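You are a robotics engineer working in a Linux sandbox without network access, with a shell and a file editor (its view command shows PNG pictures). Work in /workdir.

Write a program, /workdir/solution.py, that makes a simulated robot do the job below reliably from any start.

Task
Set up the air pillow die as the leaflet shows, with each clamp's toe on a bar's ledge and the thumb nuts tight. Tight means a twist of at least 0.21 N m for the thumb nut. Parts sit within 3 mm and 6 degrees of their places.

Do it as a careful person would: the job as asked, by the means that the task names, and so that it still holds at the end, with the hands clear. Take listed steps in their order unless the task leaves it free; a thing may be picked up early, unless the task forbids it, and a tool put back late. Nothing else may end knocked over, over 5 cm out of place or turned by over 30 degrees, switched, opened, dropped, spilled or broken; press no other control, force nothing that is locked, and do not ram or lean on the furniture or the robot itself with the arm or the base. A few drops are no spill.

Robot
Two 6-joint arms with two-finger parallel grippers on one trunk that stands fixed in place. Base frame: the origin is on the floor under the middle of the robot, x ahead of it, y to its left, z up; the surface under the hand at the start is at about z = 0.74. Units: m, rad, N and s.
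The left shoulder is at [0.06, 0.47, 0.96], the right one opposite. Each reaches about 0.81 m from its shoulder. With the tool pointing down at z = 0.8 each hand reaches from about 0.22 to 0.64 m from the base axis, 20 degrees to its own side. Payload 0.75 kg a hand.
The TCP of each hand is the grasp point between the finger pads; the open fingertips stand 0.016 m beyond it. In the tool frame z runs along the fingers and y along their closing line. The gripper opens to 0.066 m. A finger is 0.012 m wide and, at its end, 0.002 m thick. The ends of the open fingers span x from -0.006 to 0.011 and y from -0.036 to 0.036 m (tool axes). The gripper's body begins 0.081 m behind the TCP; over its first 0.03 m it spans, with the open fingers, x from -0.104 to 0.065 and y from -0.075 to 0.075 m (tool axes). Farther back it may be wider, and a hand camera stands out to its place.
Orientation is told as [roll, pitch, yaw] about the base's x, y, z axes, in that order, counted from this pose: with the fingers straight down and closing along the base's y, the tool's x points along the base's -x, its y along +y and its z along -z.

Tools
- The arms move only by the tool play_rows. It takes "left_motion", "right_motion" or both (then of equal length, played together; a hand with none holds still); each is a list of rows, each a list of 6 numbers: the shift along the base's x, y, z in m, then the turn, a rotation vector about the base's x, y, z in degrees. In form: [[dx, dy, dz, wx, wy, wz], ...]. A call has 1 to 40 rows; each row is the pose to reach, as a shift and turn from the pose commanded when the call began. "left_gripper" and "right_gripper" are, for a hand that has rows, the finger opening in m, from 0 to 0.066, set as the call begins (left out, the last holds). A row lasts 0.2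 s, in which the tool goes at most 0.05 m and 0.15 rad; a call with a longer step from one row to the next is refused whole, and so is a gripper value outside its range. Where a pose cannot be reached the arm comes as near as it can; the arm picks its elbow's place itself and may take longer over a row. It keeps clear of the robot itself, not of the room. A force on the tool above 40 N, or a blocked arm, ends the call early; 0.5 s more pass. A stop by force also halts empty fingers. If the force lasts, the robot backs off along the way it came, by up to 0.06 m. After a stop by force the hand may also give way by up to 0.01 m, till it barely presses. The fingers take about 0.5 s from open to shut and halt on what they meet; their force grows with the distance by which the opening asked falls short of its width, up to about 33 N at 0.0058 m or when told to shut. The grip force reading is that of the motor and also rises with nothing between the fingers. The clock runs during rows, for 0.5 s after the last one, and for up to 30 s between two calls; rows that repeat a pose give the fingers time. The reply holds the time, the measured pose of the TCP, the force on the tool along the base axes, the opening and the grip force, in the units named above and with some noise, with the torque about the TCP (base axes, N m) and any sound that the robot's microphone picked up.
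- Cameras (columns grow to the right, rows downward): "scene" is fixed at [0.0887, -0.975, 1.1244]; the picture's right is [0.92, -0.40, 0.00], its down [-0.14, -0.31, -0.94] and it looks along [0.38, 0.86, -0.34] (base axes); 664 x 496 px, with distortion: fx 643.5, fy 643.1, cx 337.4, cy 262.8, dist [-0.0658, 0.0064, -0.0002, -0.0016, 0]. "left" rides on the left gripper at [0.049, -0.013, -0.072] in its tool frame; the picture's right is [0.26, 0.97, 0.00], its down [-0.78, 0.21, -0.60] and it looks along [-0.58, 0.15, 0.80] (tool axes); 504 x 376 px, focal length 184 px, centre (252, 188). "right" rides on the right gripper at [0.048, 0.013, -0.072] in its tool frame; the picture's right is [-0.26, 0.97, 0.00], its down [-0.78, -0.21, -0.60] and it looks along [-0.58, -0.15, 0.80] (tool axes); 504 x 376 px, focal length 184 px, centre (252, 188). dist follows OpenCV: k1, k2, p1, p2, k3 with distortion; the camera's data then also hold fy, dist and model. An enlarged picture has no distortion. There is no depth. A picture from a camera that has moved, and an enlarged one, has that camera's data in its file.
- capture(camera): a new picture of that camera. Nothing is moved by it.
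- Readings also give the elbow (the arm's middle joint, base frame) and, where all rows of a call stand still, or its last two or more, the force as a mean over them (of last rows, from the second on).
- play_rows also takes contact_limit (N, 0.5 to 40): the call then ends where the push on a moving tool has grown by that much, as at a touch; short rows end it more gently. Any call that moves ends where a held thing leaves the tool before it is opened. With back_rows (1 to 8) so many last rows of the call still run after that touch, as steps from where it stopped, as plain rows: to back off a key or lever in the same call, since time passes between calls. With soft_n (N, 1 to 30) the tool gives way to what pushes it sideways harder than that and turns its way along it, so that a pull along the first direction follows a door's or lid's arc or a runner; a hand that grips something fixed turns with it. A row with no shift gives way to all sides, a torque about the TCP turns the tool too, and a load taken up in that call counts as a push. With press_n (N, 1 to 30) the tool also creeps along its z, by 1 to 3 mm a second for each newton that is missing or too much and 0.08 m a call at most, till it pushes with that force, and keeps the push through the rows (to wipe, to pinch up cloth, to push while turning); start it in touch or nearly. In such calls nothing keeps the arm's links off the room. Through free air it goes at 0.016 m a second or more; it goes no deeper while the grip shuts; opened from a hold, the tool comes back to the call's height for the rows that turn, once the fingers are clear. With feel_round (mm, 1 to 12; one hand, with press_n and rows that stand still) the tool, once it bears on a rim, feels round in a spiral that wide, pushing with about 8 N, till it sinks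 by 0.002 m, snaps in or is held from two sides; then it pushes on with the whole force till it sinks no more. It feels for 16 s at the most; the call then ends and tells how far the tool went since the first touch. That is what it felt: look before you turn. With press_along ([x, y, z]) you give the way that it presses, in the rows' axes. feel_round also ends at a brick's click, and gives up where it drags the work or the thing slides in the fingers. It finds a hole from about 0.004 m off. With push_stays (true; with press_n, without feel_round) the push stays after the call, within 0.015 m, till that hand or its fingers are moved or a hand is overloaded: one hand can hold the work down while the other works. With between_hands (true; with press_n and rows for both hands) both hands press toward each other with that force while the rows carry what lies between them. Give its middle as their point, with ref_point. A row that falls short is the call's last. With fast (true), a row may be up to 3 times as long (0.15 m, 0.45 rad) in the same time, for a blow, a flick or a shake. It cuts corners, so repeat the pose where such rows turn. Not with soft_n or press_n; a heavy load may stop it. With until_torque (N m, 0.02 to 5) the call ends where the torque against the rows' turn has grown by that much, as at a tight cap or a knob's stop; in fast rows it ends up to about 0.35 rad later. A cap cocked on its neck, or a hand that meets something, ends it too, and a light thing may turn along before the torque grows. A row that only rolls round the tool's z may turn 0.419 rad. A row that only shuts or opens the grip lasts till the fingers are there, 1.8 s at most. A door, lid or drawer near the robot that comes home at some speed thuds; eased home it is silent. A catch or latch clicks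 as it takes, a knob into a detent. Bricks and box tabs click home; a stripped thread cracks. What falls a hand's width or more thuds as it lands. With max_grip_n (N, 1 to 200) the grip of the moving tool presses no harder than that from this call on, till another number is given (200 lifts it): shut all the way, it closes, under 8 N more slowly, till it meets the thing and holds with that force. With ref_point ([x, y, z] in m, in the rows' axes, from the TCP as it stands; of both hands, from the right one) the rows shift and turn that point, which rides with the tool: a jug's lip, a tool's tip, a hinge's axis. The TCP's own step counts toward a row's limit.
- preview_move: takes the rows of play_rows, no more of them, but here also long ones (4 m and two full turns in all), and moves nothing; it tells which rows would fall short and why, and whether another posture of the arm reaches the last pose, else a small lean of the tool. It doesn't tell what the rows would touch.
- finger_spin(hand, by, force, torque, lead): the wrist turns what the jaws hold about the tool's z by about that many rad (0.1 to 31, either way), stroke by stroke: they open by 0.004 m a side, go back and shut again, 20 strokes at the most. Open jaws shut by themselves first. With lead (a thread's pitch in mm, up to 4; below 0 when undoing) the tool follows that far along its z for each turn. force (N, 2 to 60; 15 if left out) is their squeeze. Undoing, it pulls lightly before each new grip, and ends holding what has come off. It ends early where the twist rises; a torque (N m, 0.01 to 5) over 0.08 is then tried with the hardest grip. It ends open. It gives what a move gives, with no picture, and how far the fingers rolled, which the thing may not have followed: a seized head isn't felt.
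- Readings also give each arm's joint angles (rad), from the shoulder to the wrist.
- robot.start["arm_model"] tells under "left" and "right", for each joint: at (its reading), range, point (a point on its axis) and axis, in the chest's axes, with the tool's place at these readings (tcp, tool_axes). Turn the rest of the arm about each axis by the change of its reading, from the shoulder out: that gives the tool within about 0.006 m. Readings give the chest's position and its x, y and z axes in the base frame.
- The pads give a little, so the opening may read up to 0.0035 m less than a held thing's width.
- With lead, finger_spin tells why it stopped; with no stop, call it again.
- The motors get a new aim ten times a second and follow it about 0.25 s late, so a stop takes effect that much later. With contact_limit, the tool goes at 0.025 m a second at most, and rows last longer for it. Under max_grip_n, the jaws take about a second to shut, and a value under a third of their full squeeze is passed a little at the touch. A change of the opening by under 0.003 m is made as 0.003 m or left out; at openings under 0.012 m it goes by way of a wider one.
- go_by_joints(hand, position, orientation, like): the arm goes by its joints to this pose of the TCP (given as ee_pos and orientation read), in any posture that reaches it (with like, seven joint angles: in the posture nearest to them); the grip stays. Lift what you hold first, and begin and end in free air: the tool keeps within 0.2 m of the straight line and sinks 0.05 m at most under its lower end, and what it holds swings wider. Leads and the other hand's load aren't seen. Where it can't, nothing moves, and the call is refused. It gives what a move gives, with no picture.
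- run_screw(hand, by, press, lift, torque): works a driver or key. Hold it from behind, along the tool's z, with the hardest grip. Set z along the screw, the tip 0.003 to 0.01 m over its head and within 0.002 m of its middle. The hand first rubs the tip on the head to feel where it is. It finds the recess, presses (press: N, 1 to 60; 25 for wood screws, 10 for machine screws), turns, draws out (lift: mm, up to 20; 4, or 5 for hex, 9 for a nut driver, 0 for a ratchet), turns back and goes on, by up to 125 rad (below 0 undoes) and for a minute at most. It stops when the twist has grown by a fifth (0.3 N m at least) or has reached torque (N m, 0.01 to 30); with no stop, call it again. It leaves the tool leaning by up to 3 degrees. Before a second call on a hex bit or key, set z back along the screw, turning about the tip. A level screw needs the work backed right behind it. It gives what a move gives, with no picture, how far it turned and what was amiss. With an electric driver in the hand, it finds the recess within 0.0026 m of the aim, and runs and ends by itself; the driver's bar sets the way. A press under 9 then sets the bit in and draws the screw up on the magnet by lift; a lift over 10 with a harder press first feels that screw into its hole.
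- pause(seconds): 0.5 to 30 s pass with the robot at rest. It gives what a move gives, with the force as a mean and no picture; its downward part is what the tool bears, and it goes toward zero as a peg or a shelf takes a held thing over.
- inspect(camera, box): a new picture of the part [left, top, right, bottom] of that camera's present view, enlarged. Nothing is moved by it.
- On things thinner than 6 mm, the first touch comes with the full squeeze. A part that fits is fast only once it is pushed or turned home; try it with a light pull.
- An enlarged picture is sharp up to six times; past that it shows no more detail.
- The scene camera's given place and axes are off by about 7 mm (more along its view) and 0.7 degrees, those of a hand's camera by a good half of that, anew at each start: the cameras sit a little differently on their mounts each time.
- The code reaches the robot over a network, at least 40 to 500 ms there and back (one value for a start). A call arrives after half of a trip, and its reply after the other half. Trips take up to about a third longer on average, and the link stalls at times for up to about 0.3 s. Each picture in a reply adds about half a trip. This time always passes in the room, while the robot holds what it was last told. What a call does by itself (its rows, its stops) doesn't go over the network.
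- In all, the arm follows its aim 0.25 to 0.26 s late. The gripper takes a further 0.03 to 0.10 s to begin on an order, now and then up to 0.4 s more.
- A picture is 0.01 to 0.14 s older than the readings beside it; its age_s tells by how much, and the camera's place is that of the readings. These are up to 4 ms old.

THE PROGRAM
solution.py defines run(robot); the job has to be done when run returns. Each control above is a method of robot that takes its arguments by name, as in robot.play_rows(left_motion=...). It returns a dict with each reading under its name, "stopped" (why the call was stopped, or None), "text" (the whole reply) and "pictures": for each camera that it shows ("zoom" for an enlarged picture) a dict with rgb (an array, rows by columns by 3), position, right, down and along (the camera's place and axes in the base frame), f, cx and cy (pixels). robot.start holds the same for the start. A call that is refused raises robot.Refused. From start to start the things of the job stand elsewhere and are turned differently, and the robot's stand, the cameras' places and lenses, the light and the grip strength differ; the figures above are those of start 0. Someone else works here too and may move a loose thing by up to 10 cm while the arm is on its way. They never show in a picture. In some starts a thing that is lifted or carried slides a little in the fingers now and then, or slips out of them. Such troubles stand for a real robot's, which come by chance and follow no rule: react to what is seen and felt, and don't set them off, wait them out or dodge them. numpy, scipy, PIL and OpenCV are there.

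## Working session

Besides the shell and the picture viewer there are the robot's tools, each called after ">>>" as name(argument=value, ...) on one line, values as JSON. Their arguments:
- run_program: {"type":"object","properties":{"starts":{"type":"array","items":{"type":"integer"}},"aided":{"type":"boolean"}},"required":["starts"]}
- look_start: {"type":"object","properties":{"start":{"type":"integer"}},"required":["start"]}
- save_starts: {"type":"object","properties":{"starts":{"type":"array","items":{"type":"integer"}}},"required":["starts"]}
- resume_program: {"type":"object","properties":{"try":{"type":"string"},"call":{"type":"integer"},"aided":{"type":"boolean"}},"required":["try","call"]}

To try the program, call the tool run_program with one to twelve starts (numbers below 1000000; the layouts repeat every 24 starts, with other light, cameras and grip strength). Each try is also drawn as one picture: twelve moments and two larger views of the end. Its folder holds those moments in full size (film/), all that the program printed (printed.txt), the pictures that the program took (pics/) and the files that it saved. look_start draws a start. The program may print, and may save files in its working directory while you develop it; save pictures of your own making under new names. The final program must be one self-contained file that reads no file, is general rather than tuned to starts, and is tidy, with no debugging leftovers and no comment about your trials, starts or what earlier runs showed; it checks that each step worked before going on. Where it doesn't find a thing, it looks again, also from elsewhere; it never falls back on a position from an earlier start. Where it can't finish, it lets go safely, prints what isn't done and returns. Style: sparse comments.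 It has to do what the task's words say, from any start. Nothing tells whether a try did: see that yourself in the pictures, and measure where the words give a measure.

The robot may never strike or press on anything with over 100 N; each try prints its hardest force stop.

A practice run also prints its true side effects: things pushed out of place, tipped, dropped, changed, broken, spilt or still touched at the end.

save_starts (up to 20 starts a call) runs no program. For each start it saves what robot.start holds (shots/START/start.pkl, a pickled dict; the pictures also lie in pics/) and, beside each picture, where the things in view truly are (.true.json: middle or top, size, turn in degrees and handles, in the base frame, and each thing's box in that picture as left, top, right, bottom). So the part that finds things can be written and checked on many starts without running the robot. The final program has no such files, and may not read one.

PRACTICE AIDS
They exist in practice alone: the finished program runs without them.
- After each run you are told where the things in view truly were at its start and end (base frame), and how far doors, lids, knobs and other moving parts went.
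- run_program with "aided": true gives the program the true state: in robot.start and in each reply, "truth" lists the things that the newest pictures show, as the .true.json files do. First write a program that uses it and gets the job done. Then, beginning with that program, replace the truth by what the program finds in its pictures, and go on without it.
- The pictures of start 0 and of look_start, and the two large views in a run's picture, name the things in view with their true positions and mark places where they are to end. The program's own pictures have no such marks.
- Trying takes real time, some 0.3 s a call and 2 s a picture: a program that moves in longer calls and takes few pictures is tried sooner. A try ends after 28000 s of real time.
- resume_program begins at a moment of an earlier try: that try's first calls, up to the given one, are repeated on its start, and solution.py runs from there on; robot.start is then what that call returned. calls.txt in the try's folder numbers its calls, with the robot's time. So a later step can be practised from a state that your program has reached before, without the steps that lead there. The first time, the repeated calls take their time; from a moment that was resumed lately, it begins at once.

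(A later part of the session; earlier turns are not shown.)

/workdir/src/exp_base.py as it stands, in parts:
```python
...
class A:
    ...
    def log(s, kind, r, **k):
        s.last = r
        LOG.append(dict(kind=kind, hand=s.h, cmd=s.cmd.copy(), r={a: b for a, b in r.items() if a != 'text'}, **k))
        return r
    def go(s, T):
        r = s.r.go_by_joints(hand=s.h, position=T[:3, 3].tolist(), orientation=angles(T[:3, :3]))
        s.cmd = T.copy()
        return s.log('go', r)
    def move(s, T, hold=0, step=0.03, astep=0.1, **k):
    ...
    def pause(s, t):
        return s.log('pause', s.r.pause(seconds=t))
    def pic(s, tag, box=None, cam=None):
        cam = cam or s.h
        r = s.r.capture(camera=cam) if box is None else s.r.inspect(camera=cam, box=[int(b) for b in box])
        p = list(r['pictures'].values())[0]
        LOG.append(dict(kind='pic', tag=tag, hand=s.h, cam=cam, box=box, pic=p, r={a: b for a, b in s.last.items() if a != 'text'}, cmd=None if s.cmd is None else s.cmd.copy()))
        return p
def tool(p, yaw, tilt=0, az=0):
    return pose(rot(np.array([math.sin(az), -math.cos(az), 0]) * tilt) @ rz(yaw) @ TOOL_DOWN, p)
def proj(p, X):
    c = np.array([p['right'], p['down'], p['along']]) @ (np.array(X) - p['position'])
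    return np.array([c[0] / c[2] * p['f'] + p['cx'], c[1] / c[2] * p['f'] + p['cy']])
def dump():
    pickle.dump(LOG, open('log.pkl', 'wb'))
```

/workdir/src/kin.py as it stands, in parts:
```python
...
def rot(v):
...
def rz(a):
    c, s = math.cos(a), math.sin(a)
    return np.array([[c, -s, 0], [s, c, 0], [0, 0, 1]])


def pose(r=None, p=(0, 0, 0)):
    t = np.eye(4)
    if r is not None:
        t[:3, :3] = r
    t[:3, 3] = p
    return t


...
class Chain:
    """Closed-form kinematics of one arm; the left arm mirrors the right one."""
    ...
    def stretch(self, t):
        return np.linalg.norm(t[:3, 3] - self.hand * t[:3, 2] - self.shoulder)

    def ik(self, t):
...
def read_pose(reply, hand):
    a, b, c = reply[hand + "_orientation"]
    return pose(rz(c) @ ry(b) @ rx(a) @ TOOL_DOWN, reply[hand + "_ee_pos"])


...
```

>>> run_program(starts=[0,24], aided=true)

```text
start 0: the program ran to its end; ended at 292 s after 247 calls; force stops 0; side effects: none; picture: runs/005_start0/film.png
truly, at the start (base frame, m): corner electrode middle [0.307, 0.144, 0.756], turned 130.0 degrees; corner electrode middle [0.301, 0.034, 0.756], turned 100.0 degrees; corner electrode middle [0.631, -0.023, 0.756], turned -91.0 degrees; corner electrode middle [0.383, 0.334, 0.756], turned -70.0 degrees; long bar electrode middle [0.391, 0.216, 0.756], turned -111.0 degrees; toe clamp middle [0.626, -0.28, 0.745], turned 104.0 degrees; short bar electrode middle [0.554, 0.336, 0.756], turned -72.0 degrees; toe clamp middle [0.577, -0.438, 0.745], turned -138.0 degrees; long bar electrode middle [0.588, 0.22, 0.756], turned -108.0 degrees; toe clamp middle [0.409, -0.449, 0.745], turned 99.0 degrees; short bar electrode middle [0.295, -0.046, 0.756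], turned -53.0 degrees; toe clamp middle [0.379, -0.258, 0.745], turned -139.0 degrees; valve ring electrode middle [0.486, -0.404, 0.753], turned 170.0 degrees; spot electrode middle [0.312, -0.228, 0.753], turned 162.0 degrees; spot electrode middle [0.555, -0.531, 0.753], turned -26.0 degrees; thumb nut middle [0.314, -0.305, 0.747], turned 72.0 degrees
truly, at the end (base frame, m): corner electrode middle [0.307, 0.144, 0.756], turned 130.0 degrees; corner electrode middle [0.301, 0.034, 0.756], turned 100.0 degrees; corner electrode middle [0.631, -0.023, 0.756], turned -91.0 degrees; corner electrode middle [0.383, 0.334, 0.756], turned -70.0 degrees; long bar electrode middle [0.391, 0.216, 0.756], turned -111.0 degrees; toe clamp middle [0.626, -0.28, 0.745], turned 104.0 degrees; short bar electrode middle [0.554, 0.336, 0.756], turned -72.0 degrees; toe clamp middle [0.577, -0.438, 0.745], turned -138.0 degrees; long bar electrode middle [0.588, 0.22, 0.756], turned -108.0 degrees; toe clamp middle [0.409, -0.449, 0.745], turned 99.0 degrees; short bar electrode middle [0.295, -0.046, 0.756], turned -53.0 degrees; toe clamp middle [0.379, -0.258, 0.745], turned -139.0 degrees; valve ring electrode middle [0.486, -0.404, 0.753], turned 170.0 degrees; spot electrode middle [0.312, -0.228, 0.753], turned 162.0 degrees; spot electrode middle [0.555, -0.531, 0.753], turned -26.0 degrees; thumb nut middle [0.314, -0.305, 0.747], turned 72.0 degrees

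start 24: the program ran to its end; ended at 302 s after 247 calls; force stops 0; side effects: none; picture: runs/005_start24/film.png
truly, at the start (base frame, m): corner electrode middle [0.307, 0.144, 0.756], turned 130.0 degrees; corner electrode middle [0.301, 0.034, 0.756], turned 100.0 degrees; corner electrode middle [0.631, -0.023, 0.756], turned -91.0 degrees; corner electrode middle [0.383, 0.334, 0.756], turned -70.0 degrees; long bar electrode middle [0.391, 0.216, 0.756], turned -111.0 degrees; toe clamp middle [0.626, -0.28, 0.745], turned 104.0 degrees; short bar electrode middle [0.554, 0.336, 0.756], turned -72.0 degrees; toe clamp middle [0.577, -0.438, 0.745], turned -138.0 degrees; long bar electrode middle [0.588, 0.221, 0.756], turned -108.0 degrees; toe clamp middle [0.409, -0.449, 0.745], turned 99.0 degrees; short bar electrode middle [0.295, -0.046, 0.756], turned -53.0 degrees; toe clamp middle [0.379, -0.258, 0.745], turned -139.0 degrees; valve ring electrode middle [0.486, -0.404, 0.753], turned 170.0 degrees; spot electrode middle [0.312, -0.228, 0.753], turned 162.0 degrees; spot electrode middle [0.556, -0.531, 0.753], turned -26.0 degrees; thumb nut middle [0.314, -0.305, 0.747], turned 72.0 degrees
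truly, at the end (base frame, m): corner electrode middle [0.307, 0.144, 0.756], turned 130.0 degrees; corner electrode middle [0.301, 0.034, 0.756], turned 100.0 degrees; corner electrode middle [0.631, -0.023, 0.756], turned -91.0 degrees; corner electrode middle [0.383, 0.334, 0.756], turned -70.0 degrees; long bar electrode middle [0.391, 0.216, 0.756], turned -111.0 degrees; toe clamp middle [0.626, -0.28, 0.745], turned 104.0 degrees; short bar electrode middle [0.554, 0.336, 0.756], turned -72.0 degrees; toe clamp middle [0.577, -0.438, 0.745], turned -138.0 degrees; long bar electrode middle [0.588, 0.221, 0.756], turned -108.0 degrees; toe clamp middle [0.409, -0.449, 0.745], turned 99.0 degrees; short bar electrode middle [0.295, -0.046, 0.756], turned -53.0 degrees; toe clamp middle [0.379, -0.258, 0.745], turned -139.0 degrees; valve ring electrode middle [0.486, -0.404, 0.753], turned 170.0 degrees; spot electrode middle [0.312, -0.228, 0.753], turned 162.0 degrees; spot electrode middle [0.556, -0.531, 0.753], turned -26.0 degrees; thumb nut middle [0.314, -0.305, 0.747], turned 72.0 degrees
```

```bash
cd /workdir; ls runs/005_start0; du -sh runs; df -h . | tail -1; cat > tmp/t.py <<'E'
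import sys,pickle; sys.path.insert(0,'src')
from kin import *
np.set_printoptions(precision=1,suppress=True,linewidth=200)
d=pickle.load(open(f'shots/0/start.pkl','rb'))
C={h:Chain(d['arm_model'][h],np.array([0,0,.96])) for h in('left','right')}
L=pickle.load(open('runs/005_start0/log.pkl','rb'))
pq=None
for e in L[:125]:
    if e['kind']=='pic': continue
    h=e['hand'];c=C[h]
    qc=c.ik(e['cmd']); q=c.ik(read_pose(e['r'],h)); qj=np.delete(e['r'][h+'_joint angles'],2)
    if pq is None: pq=q; pc=qc
    print(e['kind'][:2],h[0],'%.1f'%e['r']['time_s'],'dcmd',1e3*(qc-pc),'err',1e3*(q-qc),'errj',1e3*(qj-qc), 'dp',1e3*(read_pose(e['r'],h)-e['cmd'])[:3,3])
    pq=q;pc=qc
E
python3 tmp/t.py
```

```text
calls.txt
film
film.png
log.pkl
pics
printed.txt
solution.py
127M	runs
/dev/vda        252G  1.6G   80G   2% /
go l 2.1 dcmd [0. 0. 0. 0. 0. 0.] err [ 2.3 15.6  0.  -0.7  3.3  4.4] errj [ 2.2 14.9  0.5  0.   2.   2.2] dp [-0.2 -0.4 -3.9]
go r 3.5 dcmd [ 487.5  958.3 -795.7    0.  -162.6 -112.5] err [-1.7  2.3 16.1  0.2 -0.1  5.2] errj [-1.3  2.6 15.2  0.   0.6  4.7] dp [-3.2 -4.2 -5.6]
pa r 5.3 dcmd [0. 0. 0. 0. 0. 0.] err [-1.1  2.9 15.7 -0.1 -2.3  6. ] errj [-1.3  2.6 15.2  0.  -2.4  4.7] dp [-3.  -3.7 -5.8]
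pa r 9.0 dcmd [0. 0. 0. 0. 0. 0.] err [-0.8  4.4 14.4 -0.1 -2.6  6.2] errj [-1.3  4.6 14.2  0.  -2.4  4.7] dp [-2.9 -3.4 -6.2]
mo r 10.1 dcmd [  0.8  -0.8   6.4   2.1 -10.7   7.2] err [-1.7  7.1  7.8 -2.2  6.5 -1.1] errj [-2.1  7.4  7.8 -2.1  6.4 -2.5] dp [-2.3 -4.  -5.7]
pa r 11.3 dcmd [0. 0. 0. 0. 0. 0.] err [-1.7  7.8  7.  -2.2  6.6 -1.1] errj [-1.1  7.4  7.8 -2.1  6.4 -2.5] dp [-2.2 -3.9 -5.8]
pa r 16.1 dcmd [0. 0. 0. 0. 0. 0.] err [-0.8  8.2  6.9 -3.7  4.5 -0.7] errj [-1.1  8.4  5.8 -2.1  6.4 -2.5] dp [-2.  -3.5 -6. ]
mo r 17.4 dcmd [  5.5  -4.1 -13.9 -12.9   3.  -47.9] err [-4.6 13.1 11.   6.2  1.6  2.1] errj [-4.6 12.4  8.7  5.8  3.4  2.4] dp [-2.8 -4.4 -9.7]
mo r 18.4 dcmd [-2.6 -6.5 -5.8 -8.7 -4.8 16.4] err [-0.4 19.7 14.5  3.   2.2 -1.2] errj [-0.  18.9 13.5  3.5  3.2 -2. ] dp [ -5.1  -4.5 -14.1]
mo r 19.8 dcmd [-1.5 10.5 -4.  10.9 20.6  6.7] err [ 0.8  9.2 13.5 -3.8 -1.8 -4.9] errj [ 1.5  8.5 11.5 -5.4 -0.4 -5.7] dp [-3.2 -3.5 -8.4]
pa r 21.0 dcmd [0. 0. 0. 0. 0. 0.] err [ 1.4  8.  13.8 -0.8 -2.3 -3.4] errj [ 1.5 10.5 11.5 -0.4  1.6 -5.7] dp [-3.7 -2.8 -7.9]
mo r 22.0 dcmd [ -9.4 -10.9  -5.7  10.5 -42.   -4.8] err [ 0.8 21.  14.5 -0.8  6.7 -0.4] errj [-0.2 21.4 14.2  0.1  6.6 -1.9] dp [ -5.8  -5.2 -15.1]
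mo r 23.4 dcmd [ 2.4  2.7  5.7 -4.3  6.   9.2] err [-2.1 17.1  9.8  1.9 -0.9 -0.5] errj [-2.6 18.6  8.5  0.4  2.6 -1.1] dp [ -2.7  -3.6 -11.6]
mo r 24.4 dcmd [ 3.6 -0.5  8.   8.5 10.3  4.2] err [-3.7 17.9  3.6 -2.3 -6.9 -4.4] errj [-4.2 19.1  3.5 -3.2 -7.7 -5.3] dp [  0.6  -2.7 -10.1]
pa r 25.6 dcmd [0. 0. 0. 0. 0. 0.] err [-3.6 17.4  5.  -2.3 -7.7 -4.3] errj [-4.2 17.1  3.5 -3.2 -5.7 -5.3] dp [  0.4  -2.8 -10.2]
mo r 27.2 dcmd [ 17.7  25.4  37.9  51.4  17.8 -46.5] err [-1.3  2.2  2.7 -5.2 -4.4  2.5] errj [-0.9  2.7  2.6 -5.5 -4.5  3.2] dp [ 0.9 -1.3 -1.9]
mo r 28.2 dcmd [ -3.4   4.7 -31.5   4.3  17.2  39. ] err [ 2.4  3.5 18.3 -4.5 -3.5 -6.1] errj [ 2.5  5.  17.1 -3.8 -2.7 -6.7] dp [-4.1 -3.7 -6.7]
mo r 29.6 dcmd [-3.8 -4.9 -2.9 -1.9 -6.4  5.3] err [ 0.1 10.1 10.6 -0.3  4.  -4.2] errj [-0.7 11.9  9.  -0.9  5.7 -5. ] dp [-3.7 -3.7 -7.9]
pa r 30.9 dcmd [0. 0. 0. 0. 0. 0.] err [-0.1 10.7  9.2 -0.4  4.9 -4.3] errj [-0.7 11.9  7.  -0.9  5.7 -5. ] dp [-3.5 -3.6 -7.8]
mo r 31.9 dcmd [ -5.   15.9  27.6  13.4 -90.3   4.3] err [ 4.  10.3 -5.2 -5.   8.7  3.3] errj [ 4.3  9.  -4.5 -5.3  9.1  3.6] dp [-1.8 -0.1 -3.8]
pa r 36.7 dcmd [0. 0. 0. 0. 0. 0.] err [ 3.3 10.4  3.9 -2.7 -1.9  3. ] errj [ 2.3 11.   2.5 -3.3 -1.9  3.6] dp [-2.4 -0.7 -6.3]
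mo r 38.0 dcmd [ 11.2 -13.7  32.1 -67.5 -10.6  38.8] err [-0.8 23.7 -6.7  5.6  6.4 -1.1] errj [-1.9 22.7 -6.6  4.2  7.6 -2.1] dp [ -1.9  -1.  -10. ]
mo r 39.0 dcmd [ -2.5  20.5  -7.  -26.5   2.9 -50. ] err [ 1.9  4.3  4.   3.5 -0.8  3.9] errj [2.6 4.3 2.4 4.7 0.7 1.9] dp [-2.3 -0.1 -3.2]
pa r 40.3 dcmd [0. 0. 0. 0. 0. 0.] err [2.  7.8 1.9 4.2 1.6 1.6] errj [2.6 8.3 3.4 3.7 0.7 0.9] dp [-2.6 -0.2 -4.4]
mo r 41.8 dcmd [  5.   -0.7  16.5 -26.   85.   -7.9] err [-1.4  7.9 -6.8  6.   0.3  4.1] errj [-2.3  9.  -7.2  6.7  2.8  2.7] dp [ 0.5  1.1 -2.1]
mo r 42.8 dcmd [  5.8 -10.1 -20.   14.3  21.1   8.4] err [-0.  19.3 12.8 -2.2 -1.  -1.4] errj [-1.2 19.1 12.9 -2.6 -0.3 -3.7] dp [ -4.3  -5.  -12.4]
mo r 44.2 dcmd [-20.9 -22.3   1.4  46.1 -10.4 -39.5] err [ 3.9 30.8 11.4 -6.1 -1.8  4.6] errj [ 3.7 32.4  9.5 -4.7  1.1  2.7] dp [ -5.6  -4.5 -17.8]
pa r 45.5 dcmd [0. 0. 0. 0. 0. 0.] err [ 3.1 28.3 10.1 -3.7 -3.3  2. ] errj [ 2.7 28.4 11.5 -3.7 -1.9  2.7] dp [ -4.9  -3.7 -16.3]
mo r 46.6 dcmd [  9.9 -16.4 -23.2  22.1 -91.7  26.9] err [-4.5 33.2 15.9  1.   8.9 -7.3] errj [-4.2 32.8 14.7  1.2  8.8 -8.1] dp [ -6.   -8.9 -21.5]
mo r 48.0 dcmd [ -1.3   1.3  -0.3  20.6 -13.7  62.9] err [-0.7 29.9 15.4 -6.5  1.8 -3.2] errj [-0.9 30.5 14.9 -5.4  3.5 -3. ] dp [ -5.   -7.1 -19.8]
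mo r 49.0 dcmd [-1.   3.5 -0.8 -6.6 24.4 -6.1] err [ 0.1 26.1 14.1  2.5  0.8  0.7] errj [ 0.1 27.  12.7  2.2  2.1  1.1] dp [ -5.7  -5.  -17.2]
pa r 50.3 dcmd [0. 0. 0. 0. 0. 0.] err [-0.1 26.2 12.5  2.5  2.3  0.6] errj [ 0.1 27.  10.7  2.2  3.1  1.1] dp [ -5.5  -4.9 -16.8]
mo r 51.7 dcmd [ -2.4  -0.1  -8.4  -8.4  11.1 -11.5] err [ 1.4 26.2 17.1 -0.1 -4.1 -0.9] errj [ 0.5 27.1 17.1  0.6 -4.  -1.4] dp [ -5.8  -4.7 -18.1]
mo r 52.7 dcmd [-7.9  2.9  1.2 18.2 12.  17.8] err [ 1.2 22.1 10.9 -1.7  0.3 -2.9] errj [ 1.4 24.2  8.9 -1.6  3.  -3.2] dp [ -4.5  -3.9 -14.3]
pa r 57.5 dcmd [0. 0. 0. 0. 0. 0.] err [ 1.5 21.   9.7 -1.1  0.5 -2.9] errj [ 1.4 22.2  7.9 -0.6  3.  -3.2] dp [ -4.3  -3.4 -13.4]
mo r 58.9 dcmd [  6.8 -13.5   9.6  -5.1  18.3   0.8] err [-3.2 35.2  0.9  3.7 -6.3  0.2] errj [-3.5 35.6  1.3  4.5 -6.4 -1.1] dp [ -1.3  -2.6 -17.9]
pa r 60.1 dcmd [0. 0. 0. 0. 0. 0.] err [-2.5 34.3  2.1  3.7 -6.6 -0.1] errj [-3.5 35.6  1.3  4.5 -4.4 -1.1] dp [ -1.7  -2.5 -17.8]
mo r 61.1 dcmd [ -0.7   4.   -5.7 -22.3   5.5 -11.6] err [-1.5 28.4 11.  -0.6 -6.6  1.3] errj [-0.7 29.7  6.9  0.8 -2.9 -1.5] dp [ -3.1  -4.3 -17.3]
mo r 62.5 dcmd [ -1.8   2.8  -6.   -9.5   5.  -13.3] err [ 0.2 27.  11.6  4.4 -0.4 -0.5] errj [ 1.1 26.9 10.9  5.3  0.1 -2.2] dp [ -5.2  -3.9 -16.7]
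mo r 63.4 dcmd [ -0.4   1.9  -5.8 -18.9   7.2  -3.6] err [-1.8 25.5 11.1  7.4 -2.8 -2.1] errj [-0.5 25.  11.7  6.3 -1.1 -3.6] dp [ -4.3  -3.6 -15.8]
pa r 64.7 dcmd [0. 0. 0. 0. 0. 0.] err [-1.9 23.9  8.   1.6  0.7 -4. ] errj [-2.5 25.   6.7  1.3  1.9 -3.6] dp [ -3.2  -4.1 -14.2]
mo r 66.1 dcmd [-1.3  5.  -1.2 -0.2 -6.3  8.8] err [-0.4 19.6  7.   0.6  1.7 -5.1] errj [-1.3 20.1  8.  -0.5  1.2 -5.4] dp [ -3.2  -3.3 -11.8]
mo r 67.0 dcmd [ 4.9  7.1 -0.4 17.6 11.3  9.4] err [-4.8 12.4  7.1 -0.9 -6.  -9.2] errj [-4.2 13.   6.3 -0.1 -6.1 -9.9] dp [ 0.2 -3.5 -8.2]
mo r 68.5 dcmd [-19.3  11.6 -39.5 -13.8  -6.5 -46.4] err [-3.6 17.8  5.2  4.2  2.4 -2.5] errj [-3.9 17.3  5.8  4.7  1.4 -3.4] dp [ -2.1  -3.5 -10.6]
pa r 69.8 dcmd [0. 0. 0. 0. 0. 0.] err [-4.  19.5  2.1  4.2  3.8 -2.9] errj [-3.9 18.3  3.8  4.7  1.4 -3.4] dp [ -1.6  -3.3 -10.6]
mo r 70.7 dcmd [  9.6  -5.5  -1.6  19.3 -16.1  60.1] err [-5.1 24.1  6.  -1.2  3.9 -7. ] errj [-5.6 23.8  5.4 -2.6  5.5 -7.6] dp [ -1.6  -5.5 -14.2]
mo r 72.2 dcmd [ -2.5 -13.6  -5.6  16.4   5.2 -13.1] err [-2.6 37.2 10.9  1.1 -0.4 -2. ] errj [-3.1 37.4 11.1  0.9  0.3 -1.5] dp [ -4.1  -5.5 -22.4]
go r 75.2 dcmd [  -56.9   212.6  -258.5   -49.9  -381.7 -2781.8] err [ 2.1  6.6 17.8  3.5  3.2 -0.8] errj [ 1.9  6.8 18.5  1.8  3.  -0.7] dp [ -5.7  -2.5 -11.3]
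pa r 77.0 dcmd [0. 0. 0. 0. 0. 0.] err [ 1.9  8.1 14.1  3.7  5.3 -1.1] errj [ 1.9  6.8 16.5  3.8  2.  -1.7] dp [ -5.3  -2.3 -11.1]
pa r 80.8 dcmd [0. 0. 0. 0. 0. 0.] err [ 2.1  8.  13.8  2.5  2.3  1. ] errj [ 1.9  8.8 14.5  3.8  2.  -1.7] dp [ -4.8  -1.9 -10.6]
mo r 81.7 dcmd [  9.9  -7.7  -5.9  -9.5  11.7 -13.3] err [-0.8 15.8 17.7 -0.3 -1.7  9.5] errj [-1.  16.5 19.4  0.3 -2.7  9.6] dp [ -4.1  -4.3 -16.7]
pa r 83.0 dcmd [0. 0. 0. 0. 0. 0.] err [-0.5 15.3 17.6 -0.6 -3.   7.8] errj [-1.  16.5 17.4 -0.7 -2.7  7.6] dp [ -4.   -4.  -16.3]
pa r 87.8 dcmd [0. 0. 0. 0. 0. 0.] err [ 0.3 16.3 13.9 -1.8 -1.   9. ] errj [-1.  16.5 15.4 -0.7 -2.7  7.6] dp [ -3.8  -3.4 -15.7]
mo r 89.2 dcmd [-11.6   5.9   9.2  -7.6   0.9 -23.2] err [ 1.9 10.4 11.8  2.1 -6.  -0.5] errj [ 1.6 10.6 13.2  0.9 -7.6 -0.2] dp [ -3.4  -0.9 -10.6]
mo r 90.2 dcmd [-0.5  2.8 -0.3 17.3 -7.3 10.8] err [ 1.8  7.6 12.2 -3.8  1.1 -2. ] errj [ 2.1  7.8 13.4 -3.3 -0.4 -3. ] dp [-3.6 -2.3 -9.6]
mo r 91.7 dcmd [  7.2  -0.3 -11.8 -34.7 121.6   2. ] err [-1.4  7.9 20.2  2.2 -9.7  1.8] errj [-1.1  8.1 20.3  3.4 -9.9  0.9] dp [ -3.2  -3.4 -11.5]
pa r 93.0 dcmd [0. 0. 0. 0. 0. 0.] err [-1.2  7.8 20.3  2.1 -9.7  2.1] errj [-1.1  8.1 20.3  3.4 -9.9  0.9] dp [ -3.3  -3.3 -11.5]
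mo r 94.0 dcmd [-25.2  -7.9  15.3 -13.1  29.   44.8] err [ 0.7 15.5  7.5 -2.  -7.6  2.3] errj [ 1.1 16.   7.  -3.5 -8.   1.1] dp [ -2.   -1.4 -11.7]
mo r 95.4 dcmd [  1.2  -4.6  -8.3 -19.9  -7.1  27.6] err [-0.2 20.8 15.3  2.9 -3.3 -2.9] errj [-0.1 20.6 16.3  2.4 -5.9 -3.5] dp [ -4.8  -3.5 -18.1]
mo r 96.6 dcmd [ -3.7  -4.7 -17.3  -5.8 -91.9 -32.6] err [ 2.8 25.6 12.6  2.3  2.6 -2.6] errj [ 3.6 25.3 11.6  0.2  2.  -0.9] dp [ -6.1  -2.3 -21.4]
pa r 97.8 dcmd [0. 0. 0. 0. 0. 0.] err [ 2.8 24.8 12.4  1.3  0.1 -0.7] errj [ 3.6 25.3  9.6  0.2  0.  -0.9] dp [ -5.6  -2.  -20.6]
mo r 99.3 dcmd [  2.5   8.4  -1.1  49.9  -7.4 -10.9] err [ 0.6 16.2 12.5 -6.2  0.9  1.2] errj [-0.9 16.9 10.7 -6.7  2.5  0. ] dp [ -3.5  -3.6 -15.1]
mo r 100.2 dcmd [ 34.7  -2.3 -20.4  12.8 -11.5  41.6] err [ 5.6 19.2 17.3 -7.   5.7  4.7] errj [ 6.5 19.2 17.1 -8.5  5.9  5.4] dp [ -7.   -2.8 -19.6]
mo r 101.6 dcmd [  6.8  12.3  -5.2   8.7 -40.8  84.5] err [-2.3  6.8 18.2 -1.7  3.8 -3.7] errj [-1.3  6.9 17.3 -3.1  2.8 -2. ] dp [ -3.1  -5.1 -12. ]
pa r 102.9 dcmd [0. 0. 0. 0. 0. 0.] err [-1.9  6.9 18.4 -0.6 -1.7 -0.5] errj [-1.3  6.9 17.3 -1.1 -1.2 -1. ] dp [ -2.7  -4.2 -11.6]
mo r 103.9 dcmd [ -5.5  -1.2   6.   -1.7   0.5 -21.7] err [ 3.1  8.  12.5 -0.9  3.2 -2.2] errj [ 4.2  8.1 11.4 -3.5  4.3 -0.4] dp [ -4.5  -1.5 -10.4]
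pa r 108.7 dcmd [0. 0. 0. 0. 0. 0.] err [ 2.9  9.5  9.4 -2.2  6.9 -1.2] errj [ 4.2 10.1  9.4 -1.5  5.3 -0.4] dp [ -4.3  -1.7 -10.5]
mo r 110.1 dcmd [ -5.4 -17.1  -8.6 111.   42.1 -53.2] err [  3.   26.6  18.1  -1.9 -10.1  -1.4] errj [  2.6  27.2  17.9  -1.4 -11.8  -2.2] dp [ -4.8  -2.2 -23.4]
mo r 111.0 dcmd [ -4.5   1.5   9.6 -21.2 -12.4 -19. ] err [ 4.  24.5  9.3 -1.7  2.3  4. ] errj [ 3.  25.7  8.3 -0.2  2.6  2.8] dp [ -5.2  -1.4 -19.8]
pa r 112.3 dcmd [0. 0. 0. 0. 0. 0.] err [ 1.7 24.7  8.6  1.4  1.7  0.8] errj [ 1.  25.7  8.3 -0.2  2.6  2.8] dp [ -4.3  -2.  -19.6]
mo r 113.8 dcmd [   4.3   -1.5    3.3  -38.4 -122.9   -2.9] err [-1.9 26.2  7.9  2.5  4.8  0.3] errj [-3.2 27.2  9.   3.2  4.5 -1.3] dp [ -2.8  -3.7 -21.3]
mo r 114.8 dcmd [ -3.9   1.5   5.2  -5.1  12.1 -15.5] err [ 1.2 23.5 12.9  6.1 -9.1 -8.8] errj [ 0.7 23.7 11.8  4.3 -9.6 -6.8] dp [ -3.6  -1.1 -19.8]
mo r 116.2 dcmd [  7.8  -8.5  17.3 -20.2  28.7 -54.3] err [-2.3 32.3 -0.3 -1.2  0.3  4.1] errj [-3.1 32.3  0.5  0.5 -1.3  3.5] dp [ -0.9  -3.1 -21.2]
pa r 117.5 dcmd [0. 0. 0. 0. 0. 0.] err [-1.  31.5  0.8 -2.5  1.   3.6] errj [-1.1 32.3  1.5 -1.5  0.7  3.5] dp [ -1.6  -2.8 -21.2]
mo r 118.7 dcmd [   7.2   19.1   15.3   17.9 -140.    17.5] err [  1.   11.6  11.3 -10.1   7.4   2.8] errj [ 1.7 11.1 11.2 -9.4  5.7  0. ] dp [ -3.3  -3.6 -13.4]
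mo r 120.0 dcmd [ -6.   -6.7   0.6   8.4  28.4 -15. ] err [  5.6  18.7  15.1  -7.4 -11.    6.6] errj [  5.7  17.8  15.5 -10.8 -11.7  10. ] dp [ -4.6  -0.2 -17.4]
mo r 121.2 dcmd [-0.8  0.2  2.5 -8.7 28.4  4.8] err [  2.4  17.6  17.6   1.2 -10.9  -0.8] errj [  1.5  17.6  18.   -0.1 -12.1  -1.8] dp [ -4.3  -1.5 -17.6]
pa r 122.5 dcmd [0. 0. 0. 0. 0. 0.] err [ 2.3 17.8 17.6  1.4 -5.  -1. ] errj [ 1.5 17.6 18.  -0.1 -5.1 -1.8] dp [ -5.   -2.2 -18.4]
mo r 123.9 dcmd [ -1.7   2.8  -2.8 -14.6  29.4  11.3] err [ 3.9 15.3 20.  -2.6 -6.9  0.6] errj [ 3.2 14.8 20.8 -2.5 -6.5  0.9] dp [ -5.5  -1.9 -17.3]
mo r 124.8 dcmd [-3.9  6.6 -8.1 -2.4 10.  15.1] err [ 3.8  8.4 26.4  3.2 -8.1 -7.1] errj [ 4.1  8.2 26.9 -0.2 -9.6 -4.2] dp [ -6.5  -1.9 -15.1]
pa r 129.6 dcmd [0. 0. 0. 0. 0. 0.] err [ 3.4  8.8 23.1  3.7 -7.1 -6.4] errj [ 4.1 10.2 21.9 -0.2 -6.6 -4.2] dp [ -5.9  -1.6 -14.2]
mo r 130.9 dcmd [-0.6 -0.1  2.1 -6.6 21.6 -6.1] err [ 3.8  9.6 19.9  2.8 -8.6  0.9] errj [ 4.7 10.4 19.7 -0.5 -9.2  1.9] dp [ -5.3  -0.9 -13.2]
pa r 132.2 dcmd [0. 0. 0. 0. 0. 0.] err [ 4.3 10.  19.  -0.2 -7.1  3.6] errj [ 4.7 10.4 19.7 -0.5 -9.2  1.9] dp [ -5.3  -1.  -13.3]
mo r 133.4 dcmd [ 0.5 -2.8 -2.5 -1.9 24.1  3.2] err [ 3.9 12.7 10.4  1.1  6.5 -0.2] errj [ 4.2 13.1 10.2  1.3  7.7 -1.3] dp [ -5.5  -1.2 -13. ]
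mo r 134.8 dcmd [-4.3  0.5  1.1  7.2 14.3 -8.3] err [ 5.7 12.4 16.2 -5.3 -9.8  2.8] errj [  6.5  12.6  18.1  -5.9 -12.6   2. ] dp [ -4.8  -0.2 -13.4]
mo r 135.8 dcmd [11.3 -1.6 -7.9 25.1  6.7 -4.8] err [ 2.8 14.8 22.6 -4.3  0.6  0.9] errj [ 4.2 14.2 26.  -7.  -1.3  1.8] dp [ -6.3  -4.  -18.5]
pa r 137.1 dcmd [0. 0. 0. 0. 0. 0.] err [ 2.9 14.7 21.7 -0.5  2.3 -1.2] errj [ 4.2 14.2 24.  -2.  -0.3 -0.2] dp [ -6.7  -3.6 -18.2]
mo r 138.5 dcmd [-1.6  2.9 -1.6  2.6 12.   1.2] err [ 5.1 12.1 21.8 -5.8 -7.6  6.8] errj [  5.8  11.4  25.6  -4.7 -10.3   3.6] dp [ -5.7  -1.8 -15.6]
mo r 139.6 dcmd [ -7.7  -5.3   4.1 -22.9 -11.4  19.5] err [ 5.3 16.6 15.4 -2.2  0.7 -0.2] errj [ 6.5 16.7 16.6 -2.8  1.1  0.1] dp [ -6.3  -1.4 -16.9]
mo r 141.0 dcmd [ -3.6   6.   15.7 -27.2  -5.9  18.2] err [ 4.8 10.2  7.   6.4 -1.7 -2.7] errj [ 6.2 10.7  7.9  4.4 -3.1 -1.1] dp [-4.6  1.3 -9.2]
pa r 142.2 dcmd [0. 0. 0. 0. 0. 0.] err [ 5.8 10.2  9.   3.3 -2.6  0.4] errj [ 4.2 10.7  8.9  4.4 -3.1 -1.1] dp [-5.   1.2 -9.9]
mo r 143.2 dcmd [  8.1   3.1  22.1 -43.4 -51.8 -38.9] err [ 1.5  7.6 -6.2  2.8 16.9  3.6] errj [ 2.1  7.6 -6.2  1.8 15.7  2.8] dp [-2.3 -0.5 -4.3]
mo r 144.6 dcmd [-11.7  -6.1 -25.1 -16.  -22.5  18.2] err [ 4.1 16.2 15.5  7.2  5.2 -3.3] errj [ 4.8 15.7 17.8  3.9  4.2 -2.4] dp [ -7.1  -1.4 -17.5]
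go r 147.7 dcmd [ -425.4 -1162.4  1094.4    66.9   681.3  2869.4] err [ 2.6 16.2  0.2 -1.5 -3.4 -4.1] errj [ 2.2 17.1  0.4 -2.  -3.1 -4.8] dp [ 1.1  0.7 -4.1]
go l 149.7 dcmd [ 487.5  958.6 -795.8   -0.  -162.8 -112.5] err [-0.5  4.9 14.   2.4  6.1 -2.4] errj [-0.3  4.5 14.3  2.   6.7 -2.3] dp [-4.5  4.1 -6.3]
```

```bash
cd /workdir; cat > tmp/t.py <<'E'
import sys,pickle,json; sys.path.insert(0,'src')
from kin import *
np.set_printoptions(precision=4,suppress=True,linewidth=200)
p=json.load(open('runs/002_start0/pics/007_zoom.json'))
def hit(u,v,z,p=p):
    d=np.array(p['right'])*(u-p['cx'])/p['f']+np.array(p['down'])*(v-p['cy'])/p['f']+p['along']
    return p['position']+d*(z-p['position'][2])/d[2]
print(hit(217,399,.74))
for z in (.756,.758,.76): print(z,hit(215,367,z))
z=.758
for n,uv in dict(c1=(215,367),c2=(35,148),c3=(441,93),boss=(318,181),pin1=(355,212),pin2=(385,238),sn=(156,234),sl=(258,129),sf=(523,177),sr=(456,298),b1=(235,347),b2=(68,153),b3=(428,103)).items(): print(n,hit(*uv,z))
print('spot',hit(156,381,.766))
E
python3 tmp/t.py; cd runs/005_start0/pics;  python3 -c "
import cv2,glob,numpy as np
f=sorted(glob.glob('*right.png')+glob.glob('*left.png'))[2:]
ims=[cv2.imread(x) for x in f[::15]]
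cv2.imwrite('/workdir/tmp/a.png',np.vstack([np.hstack(ims[i:i+2]) for i in range(0,len(ims),2)]))
"
```

```text
[ 0.3438 -0.2304  0.74  ]
0.756 [ 0.3427 -0.2321  0.756 ]
0.758 [ 0.3413 -0.2362  0.758 ]
0.76 [ 0.34   -0.2402  0.76  ]
c1 [ 0.3413 -0.2362  0.758 ]
c2 [0.3452 0.0713 0.758 ]
c3 [0.5946 0.0722 0.758 ]
boss [ 0.4683 -0.0411  0.758 ]
pin1 [ 0.468  -0.0912  0.758 ]
pin2 [ 0.4673 -0.13    0.758 ]
sn [ 0.3661 -0.0798  0.758 ]
sl [0.4699 0.0527 0.758 ]
sf [ 0.5704 -0.0791  0.758 ]
sr [ 0.4666 -0.2109  0.758 ]
b1 [ 0.356  -0.2206  0.758 ]
b2 [0.3596 0.0558 0.758 ]
b3 [0.579  0.0576 0.758 ]
spot [ 0.3094 -0.2552  0.766 ]
```

View /workdir/tmp/a.png

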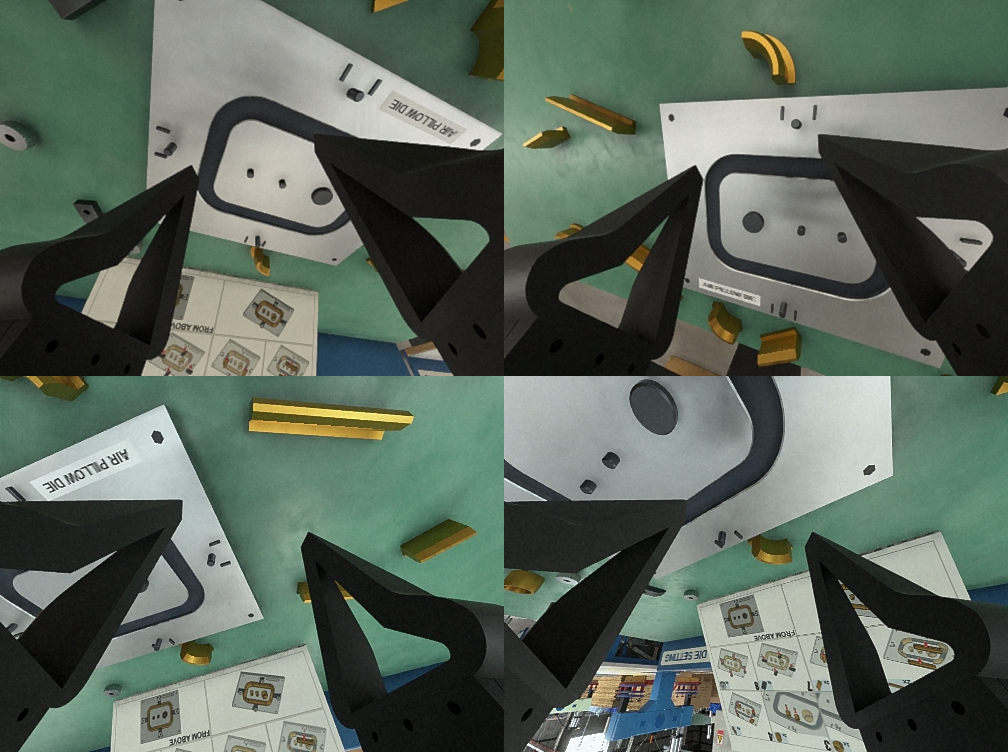

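```bash
cd /workdir; cat > src/e2.py <<'E'

def zoom(a, tag, p, X, size):
    u = proj(p, X); d = np.dot(np.array(X) - p['position'], p['along'])
    h = max(32, size / d * p['f'])
    box = [max(0, u[0] - h * 4 / 3), max(0, u[1] - h), min(504, u[0] + h * 4 / 3), min(376, u[1] + h)]
    if box[2] - box[0] > 20 and box[3] - box[1] > 20: return a.pic(tag, box)
def run(robot):
    L, R = A(robot, 'left'), A(robot, 'right')
    L.go(tool([.3, .4, 1.0], 0)); R.go(tool([.3, -.4, 1.0], 0))
    parts = [(L,'corner',[.383,.334,.756],.045),(L,'long',[.391,.216,.756],.075),(L,'short',[.554,.336,.756],.05),
             (R,'clamp',[.409,-.449,.745],.04),(R,'ring',[.486,-.404,.753],.04),(R,'spot',[.312,-.228,.753],.03),(R,'nut',[.314,-.305,.747],.03)]
    for a, n, X, sz in parts:
        az = math.atan2(X[1] - a.c.shoulder[1], X[0] - .06)
        for k, (y, off) in enumerate(((-2.4, .03), (-1.2, 0), (0, .03), (1.2, 0.0), (2.4, .015))):
            T = tool(np.array(X) + [0, 0, .05] + rz(az + y) @ [off, 0, 0], az + y)
            if k == 0: a.go(pose(None,[0,0,.05]) @ T)
            a.move(T); a.pause(1)
            p = a.pic(n); zoom(a, n, p, X, sz)
        a.move(pose(None,[0,0,.08]) @ a.cmd)
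        if n == 'short': L.go(tool([.3, .4, 1.0], 0))
    C = np.array([.47, -.055, .756])
    feats = dict(sn=[-.103, 0, .01], sr=[0, -.133, .01], sl=[0, .133, .01], sf=[.103, 0, .01], boss=[0, .04, 0], pins=[0, -.03, 0], g=[-.05, -.08, 0])
    for a, views in ((R, [('sn', 0.5), ('sn', 2.3), ('sn', -1.2), ('sr', .5), ('sr', 2.3), ('sr', -1.4), ('pins', 0), ('pins', 2), ('g', 1), ('g', -1.5)]), (L, [('boss', 0), ('boss', -2), ('sl', -.5), ('sl', 1.5)])):
        for k, (n, y) in enumerate(views):
            X = C + feats[n]
            T = tool(X + [0, 0, .055] + rz(y) @ [0.01, 0, 0], y)
            if k == 0: a.go(pose(None,[0,0,.05]) @ T)
            a.move(pose(None,[0,0,.03]) @ a.cmd); a.move(pose(None,[0,0,.03]) @ tool((T[:3,3]+a.cmd[:3,3])/2, -.7*-a.c.side)); a.move(pose(None,[0,0,.03]) @ T);a.move(T); a.pause(1)
            p = a.pic('plate'); zoom(a, 'plate', p, X, .035)
            a.pic('plate', [126, 40, 378, 228])
        # fingers
        a.move(pose(None,[0,0,.03]) @ a.cmd); a.move(tool([.42, -.06 if a is R else 0.0, .85], -.7*-a.c.side)); a.move(tool([.42, -.06 if a is R else 0, .83], 0.))
        for g in (.066, .05, .035, .02, .01, 0):
            a.move(a.cmd, hold=3, grip=g); a.pic('finger'); a.pic('finger', [168, 100, 336, 226])
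        a.move(a.cmd, hold=3, grip=.066)
        a.move(pose(None,[0,0,.1]) @ a.cmd)
        a.go(tool([.3, -.4 * a.c.side, 1.0], 0))
    for y in (0, -.42, -.42 + 1.57, -.42-1.57):
        R.go(tool([.42, -.3, .92], y + .42*(y==0)*0))
        p = R.pic('grip', cam='scene')
        u = proj(p, [.42, -.3, .98])
        R.pic('grip', [u[0] - 140, u[1] - 105, u[0] + 140, u[1] + 105], cam='scene')
        u = proj(p, [.42, -.3, .93])
        R.pic('grip', [u[0] - 60, u[1] - 45, u[0] + 60, u[1] + 45], cam='scene')
    dump()
E
cat src/kin.py src/exp_base.py src/e2.py > solution.py
```

```text
(no output)
```

>>> run_program(starts=[0], aided=true)

```text
start 0: the program crashed; ended at 378 s after 263 calls; force stops 0; side effects: none; picture: runs/006_start0/film.png
truly, at the start (base frame, m): corner electrode middle [0.307, 0.144, 0.756], turned 130.0 degrees; corner electrode middle [0.301, 0.034, 0.756], turned 100.0 degrees; corner electrode middle [0.631, -0.023, 0.756], turned -91.0 degrees; corner electrode middle [0.383, 0.334, 0.756], turned -70.0 degrees; long bar electrode middle [0.391, 0.216, 0.756], turned -111.0 degrees; toe clamp middle [0.626, -0.28, 0.745], turned 104.0 degrees; short bar electrode middle [0.554, 0.336, 0.756], turned -72.0 degrees; toe clamp middle [0.577, -0.438, 0.745], turned -138.0 degrees; long bar electrode middle [0.588, 0.22, 0.756], turned -108.0 degrees; toe clamp middle [0.409, -0.449, 0.745], turned 99.0 degrees; short bar electrode middle [0.295, -0.046, 0.756], turned -53.0 degrees; toe clamp middle [0.379, -0.258, 0.745], turned -139.0 degrees; valve ring electrode middle [0.486, -0.404, 0.753], turned 170.0 degrees; spot electrode middle [0.312, -0.228, 0.753], turned 162.0 degrees; spot electrode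 middle [0.555, -0.531, 0.753], turned -26.0 degrees; thumb nut middle [0.314, -0.305, 0.747], turned 72.0 degrees
truly, at the end (base frame, m): corner electrode middle [0.307, 0.144, 0.756], turned 130.0 degrees; corner electrode middle [0.301, 0.034, 0.756], turned 100.0 degrees; corner electrode middle [0.631, -0.023, 0.756], turned -91.0 degrees; corner electrode middle [0.383, 0.334, 0.756], turned -70.0 degrees; long bar electrode middle [0.457, 0.188, 0.756], turned -112.0 degrees; toe clamp middle [0.626, -0.28, 0.745], turned 104.0 degrees; short bar electrode middle [0.554, 0.336, 0.756], turned -72.0 degrees; toe clamp middle [0.577, -0.438, 0.745], turned -138.0 degrees; long bar electrode middle [0.588, 0.22, 0.756], turned -108.0 degrees; toe clamp middle [0.409, -0.449, 0.745], turned 99.0 degrees; short bar electrode middle [0.295, -0.046, 0.756], turned -53.0 degrees; toe clamp middle [0.379, -0.258, 0.745], turned -139.0 degrees; valve ring electrode middle [0.486, -0.404, 0.753], turned 170.0 degrees; spot electrode middle [0.312, -0.228, 0.753], turned 162.0 degrees; spot electrode middle [0.555, -0.531, 0.753], turned -26.0 degrees; thumb nut middle [0.314, -0.305, 0.747], turned 72.0 degrees
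Traceback (most recent call last):
  File "solution.py", line 183, in run
    if k == 0: a.go(pose(None,[0,0,.05]) @ T)
               ~~~~^^^^^^^^^^^^^^^^^^^^^^^^^^
  File "solution.py", line 129, in go
    r = s.r.go_by_joints(hand=s.h, position=T[:3, 3].tolist(), orientation=angles(T[:3, :3]))
Refused: it found no way there; nothing moved
```

```bash
cd /workdir; python3 - <<'E'
s=open('src/e2.py').read()
s=s.replace("def run(robot):","def run(robot):\n    try: run2(robot)\n    finally: dump()\ndef reach(a,T):\n    az=math.atan2(T[1,3]-a.c.shoulder[1],T[0,3]-.06)\n    while a.c.stretch(T)>.595: T=pose(rot(np.array([math.sin(az),-math.cos(az),0])*.02)@T[:3,:3],T[:3,3])\n    return T\ndef run2(robot):")
s=s.replace("T = tool(X + [0, 0, .055] + rz(y) @ [0.01, 0, 0], y)","T = reach(a,tool(X + [0, 0, .055] + rz(y) @ [0.01, 0, 0], y))")
s=s.replace("a.move(pose(None,[0,0,.03]) @ tool((T[:3,3]+a.cmd[:3,3])/2, -.7*-a.c.side))","a.move(reach(a,pose(None,[0,0,.03]) @ tool((T[:3,3]+a.cmd[:3,3])/2, -.7*-a.c.side)))")
s=s.replace("a.move(tool([.42, -.06 if a is R else 0.0, .85], -.7*-a.c.side)); a.move(tool([.42, -.06 if a is R else 0, .83], 0.))","a.move(tool([.42, -.06 if a is R else 0.02, .85], -.7*-a.c.side)); a.move(tool([.42, -.06 if a is R else 0.02, .82], 0.))")
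s=s.replace("(L,'long',[.391,.216,.756],.075)","(L,'long',[.588,.22,.756],.075)")
s=s.replace("        for k, (y, off) in","        for k, (y, off) in").replace("T = tool(np.array(X) + [0, 0, .05] + rz(az + y) @ [off, 0, 0], az + y)","T = reach(a,tool(np.array(X) + [0, 0, .05] + rz(az + y) @ [off, 0, 0], az + y))")
open('src/e2.py','w').write(s)
E
cat src/kin.py src/exp_base.py src/e2.py > solution.py
```

```text
(no output)
```

>>> run_program(starts=[0], aided=true)

```text
start 0: the program ran to its end; ended at 468 s after 335 calls; force stops 0; side effects: none; picture: runs/007_start0/film.png
truly, at the start (base frame, m): corner electrode middle [0.307, 0.144, 0.756], turned 130.0 degrees; corner electrode middle [0.301, 0.034, 0.756], turned 100.0 degrees; corner electrode middle [0.631, -0.023, 0.756], turned -91.0 degrees; corner electrode middle [0.383, 0.334, 0.756], turned -70.0 degrees; long bar electrode middle [0.391, 0.216, 0.756], turned -111.0 degrees; toe clamp middle [0.626, -0.28, 0.745], turned 104.0 degrees; short bar electrode middle [0.554, 0.336, 0.756], turned -72.0 degrees; toe clamp middle [0.577, -0.438, 0.745], turned -138.0 degrees; long bar electrode middle [0.588, 0.22, 0.756], turned -108.0 degrees; toe clamp middle [0.409, -0.449, 0.745], turned 99.0 degrees; short bar electrode middle [0.295, -0.046, 0.756], turned -53.0 degrees; toe clamp middle [0.379, -0.258, 0.745], turned -139.0 degrees; valve ring electrode middle [0.486, -0.404, 0.753], turned 170.0 degrees; spot electrode middle [0.312, -0.228, 0.753], turned 162.0 degrees; spot electrode middle [0.555, -0.531, 0.753], turned -26.0 degrees; thumb nut middle [0.314, -0.305, 0.747], turned 72.0 degrees
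truly, at the end (base frame, m): corner electrode middle [0.307, 0.144, 0.756], turned 130.0 degrees; corner electrode middle [0.301, 0.034, 0.756], turned 100.0 degrees; corner electrode middle [0.631, -0.023, 0.756], turned -91.0 degrees; corner electrode middle [0.383, 0.334, 0.756], turned -70.0 degrees; long bar electrode middle [0.391, 0.216, 0.756], turned -111.0 degrees; toe clamp middle [0.626, -0.28, 0.745], turned 104.0 degrees; short bar electrode middle [0.554, 0.336, 0.756], turned -72.0 degrees; toe clamp middle [0.577, -0.438, 0.745], turned -138.0 degrees; long bar electrode middle [0.589, 0.22, 0.756], turned -108.0 degrees; toe clamp middle [0.409, -0.449, 0.745], turned 99.0 degrees; short bar electrode middle [0.295, -0.046, 0.756], turned -53.0 degrees; toe clamp middle [0.379, -0.258, 0.745], turned -139.0 degrees; valve ring electrode middle [0.486, -0.404, 0.753], turned 170.0 degrees; spot electrode middle [0.312, -0.228, 0.753], turned 162.0 degrees; spot electrode middle [0.555, -0.531, 0.753], turned -26.0 degrees; thumb nut middle [0.314, -0.305, 0.747], turned 72.0 degrees
```

```bash
cd /workdir; cat > tmp/sheet.py <<'E'
import sys,pickle,cv2,numpy as np
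def sheet(ims,out,cols=4,w=504):
    ims=[cv2.resize(i,(w,w*376//504),interpolation=cv2.INTER_AREA) for i in ims]
    while len(ims)%cols: ims.append(ims[0]*0)
    cv2.imwrite(out,np.vstack([np.hstack(ims[i:i+cols]) for i in range(0,len(ims),cols)]))
E
cat > tmp/t.py <<'E'
import sys; sys.path.insert(0,'tmp')
from sheet import *
L=pickle.load(open('runs/007_start0/log.pkl','rb'))
P=[e for e in L if e['kind']=='pic']
def g(i):
    im=P[i]['pic']['rgb'][:,:,::-1].copy(); cv2.putText(im,str(i),(5,20),0,.6,(0,255,255),2); return im
print([(i,e['tag'],e['box'] is not None) for i,e in enumerate(P)][::4], P[1]['pic']['rgb'].shape)
sheet([g(i) for i,e in enumerate(P) if e['box'] is not None and e['tag'] in('corner','long','short')],'tmp/a.png',5,400)
sheet([g(i) for i,e in enumerate(P) if e['box'] is not None and e['tag'] in('clamp','ring','spot','nut')],'tmp/b.png',5,400)
sheet([g(i) for i,e in enumerate(P) if e['tag']=='plate'][1::3],'tmp/c.png',4,480)
sheet([g(i) for i,e in enumerate(P) if e['tag']=='grip' and e['box'] is not None],'tmp/d.png',4,500)
E
python3 tmp/t.py
```

```text
[(0, 'corner', False), (4, 'corner', False), (8, 'corner', False), (12, 'long', False), (16, 'long', False), (20, 'short', False), (24, 'short', False), (28, 'short', False), (32, 'clamp', False), (36, 'clamp', False), (40, 'ring', False), (44, 'ring', False), (48, 'ring', False), (52, 'spot', False), (56, 'spot', False), (60, 'nut', False), (64, 'nut', False), (68, 'nut', False), (72, 'plate', True), (76, 'plate', False), (80, 'plate', True), (84, 'plate', True), (88, 'plate', False), (92, 'plate', True), (96, 'plate', True), (100, 'finger', False), (104, 'finger', False), (108, 'finger', False), (112, 'plate', False), (116, 'plate', True), (120, 'plate', True), (124, 'finger', False), (128, 'finger',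 False), (132, 'finger', False), (136, 'grip', False), (140, 'grip', True), (144, 'grip', True)] (376, 504, 3)
```

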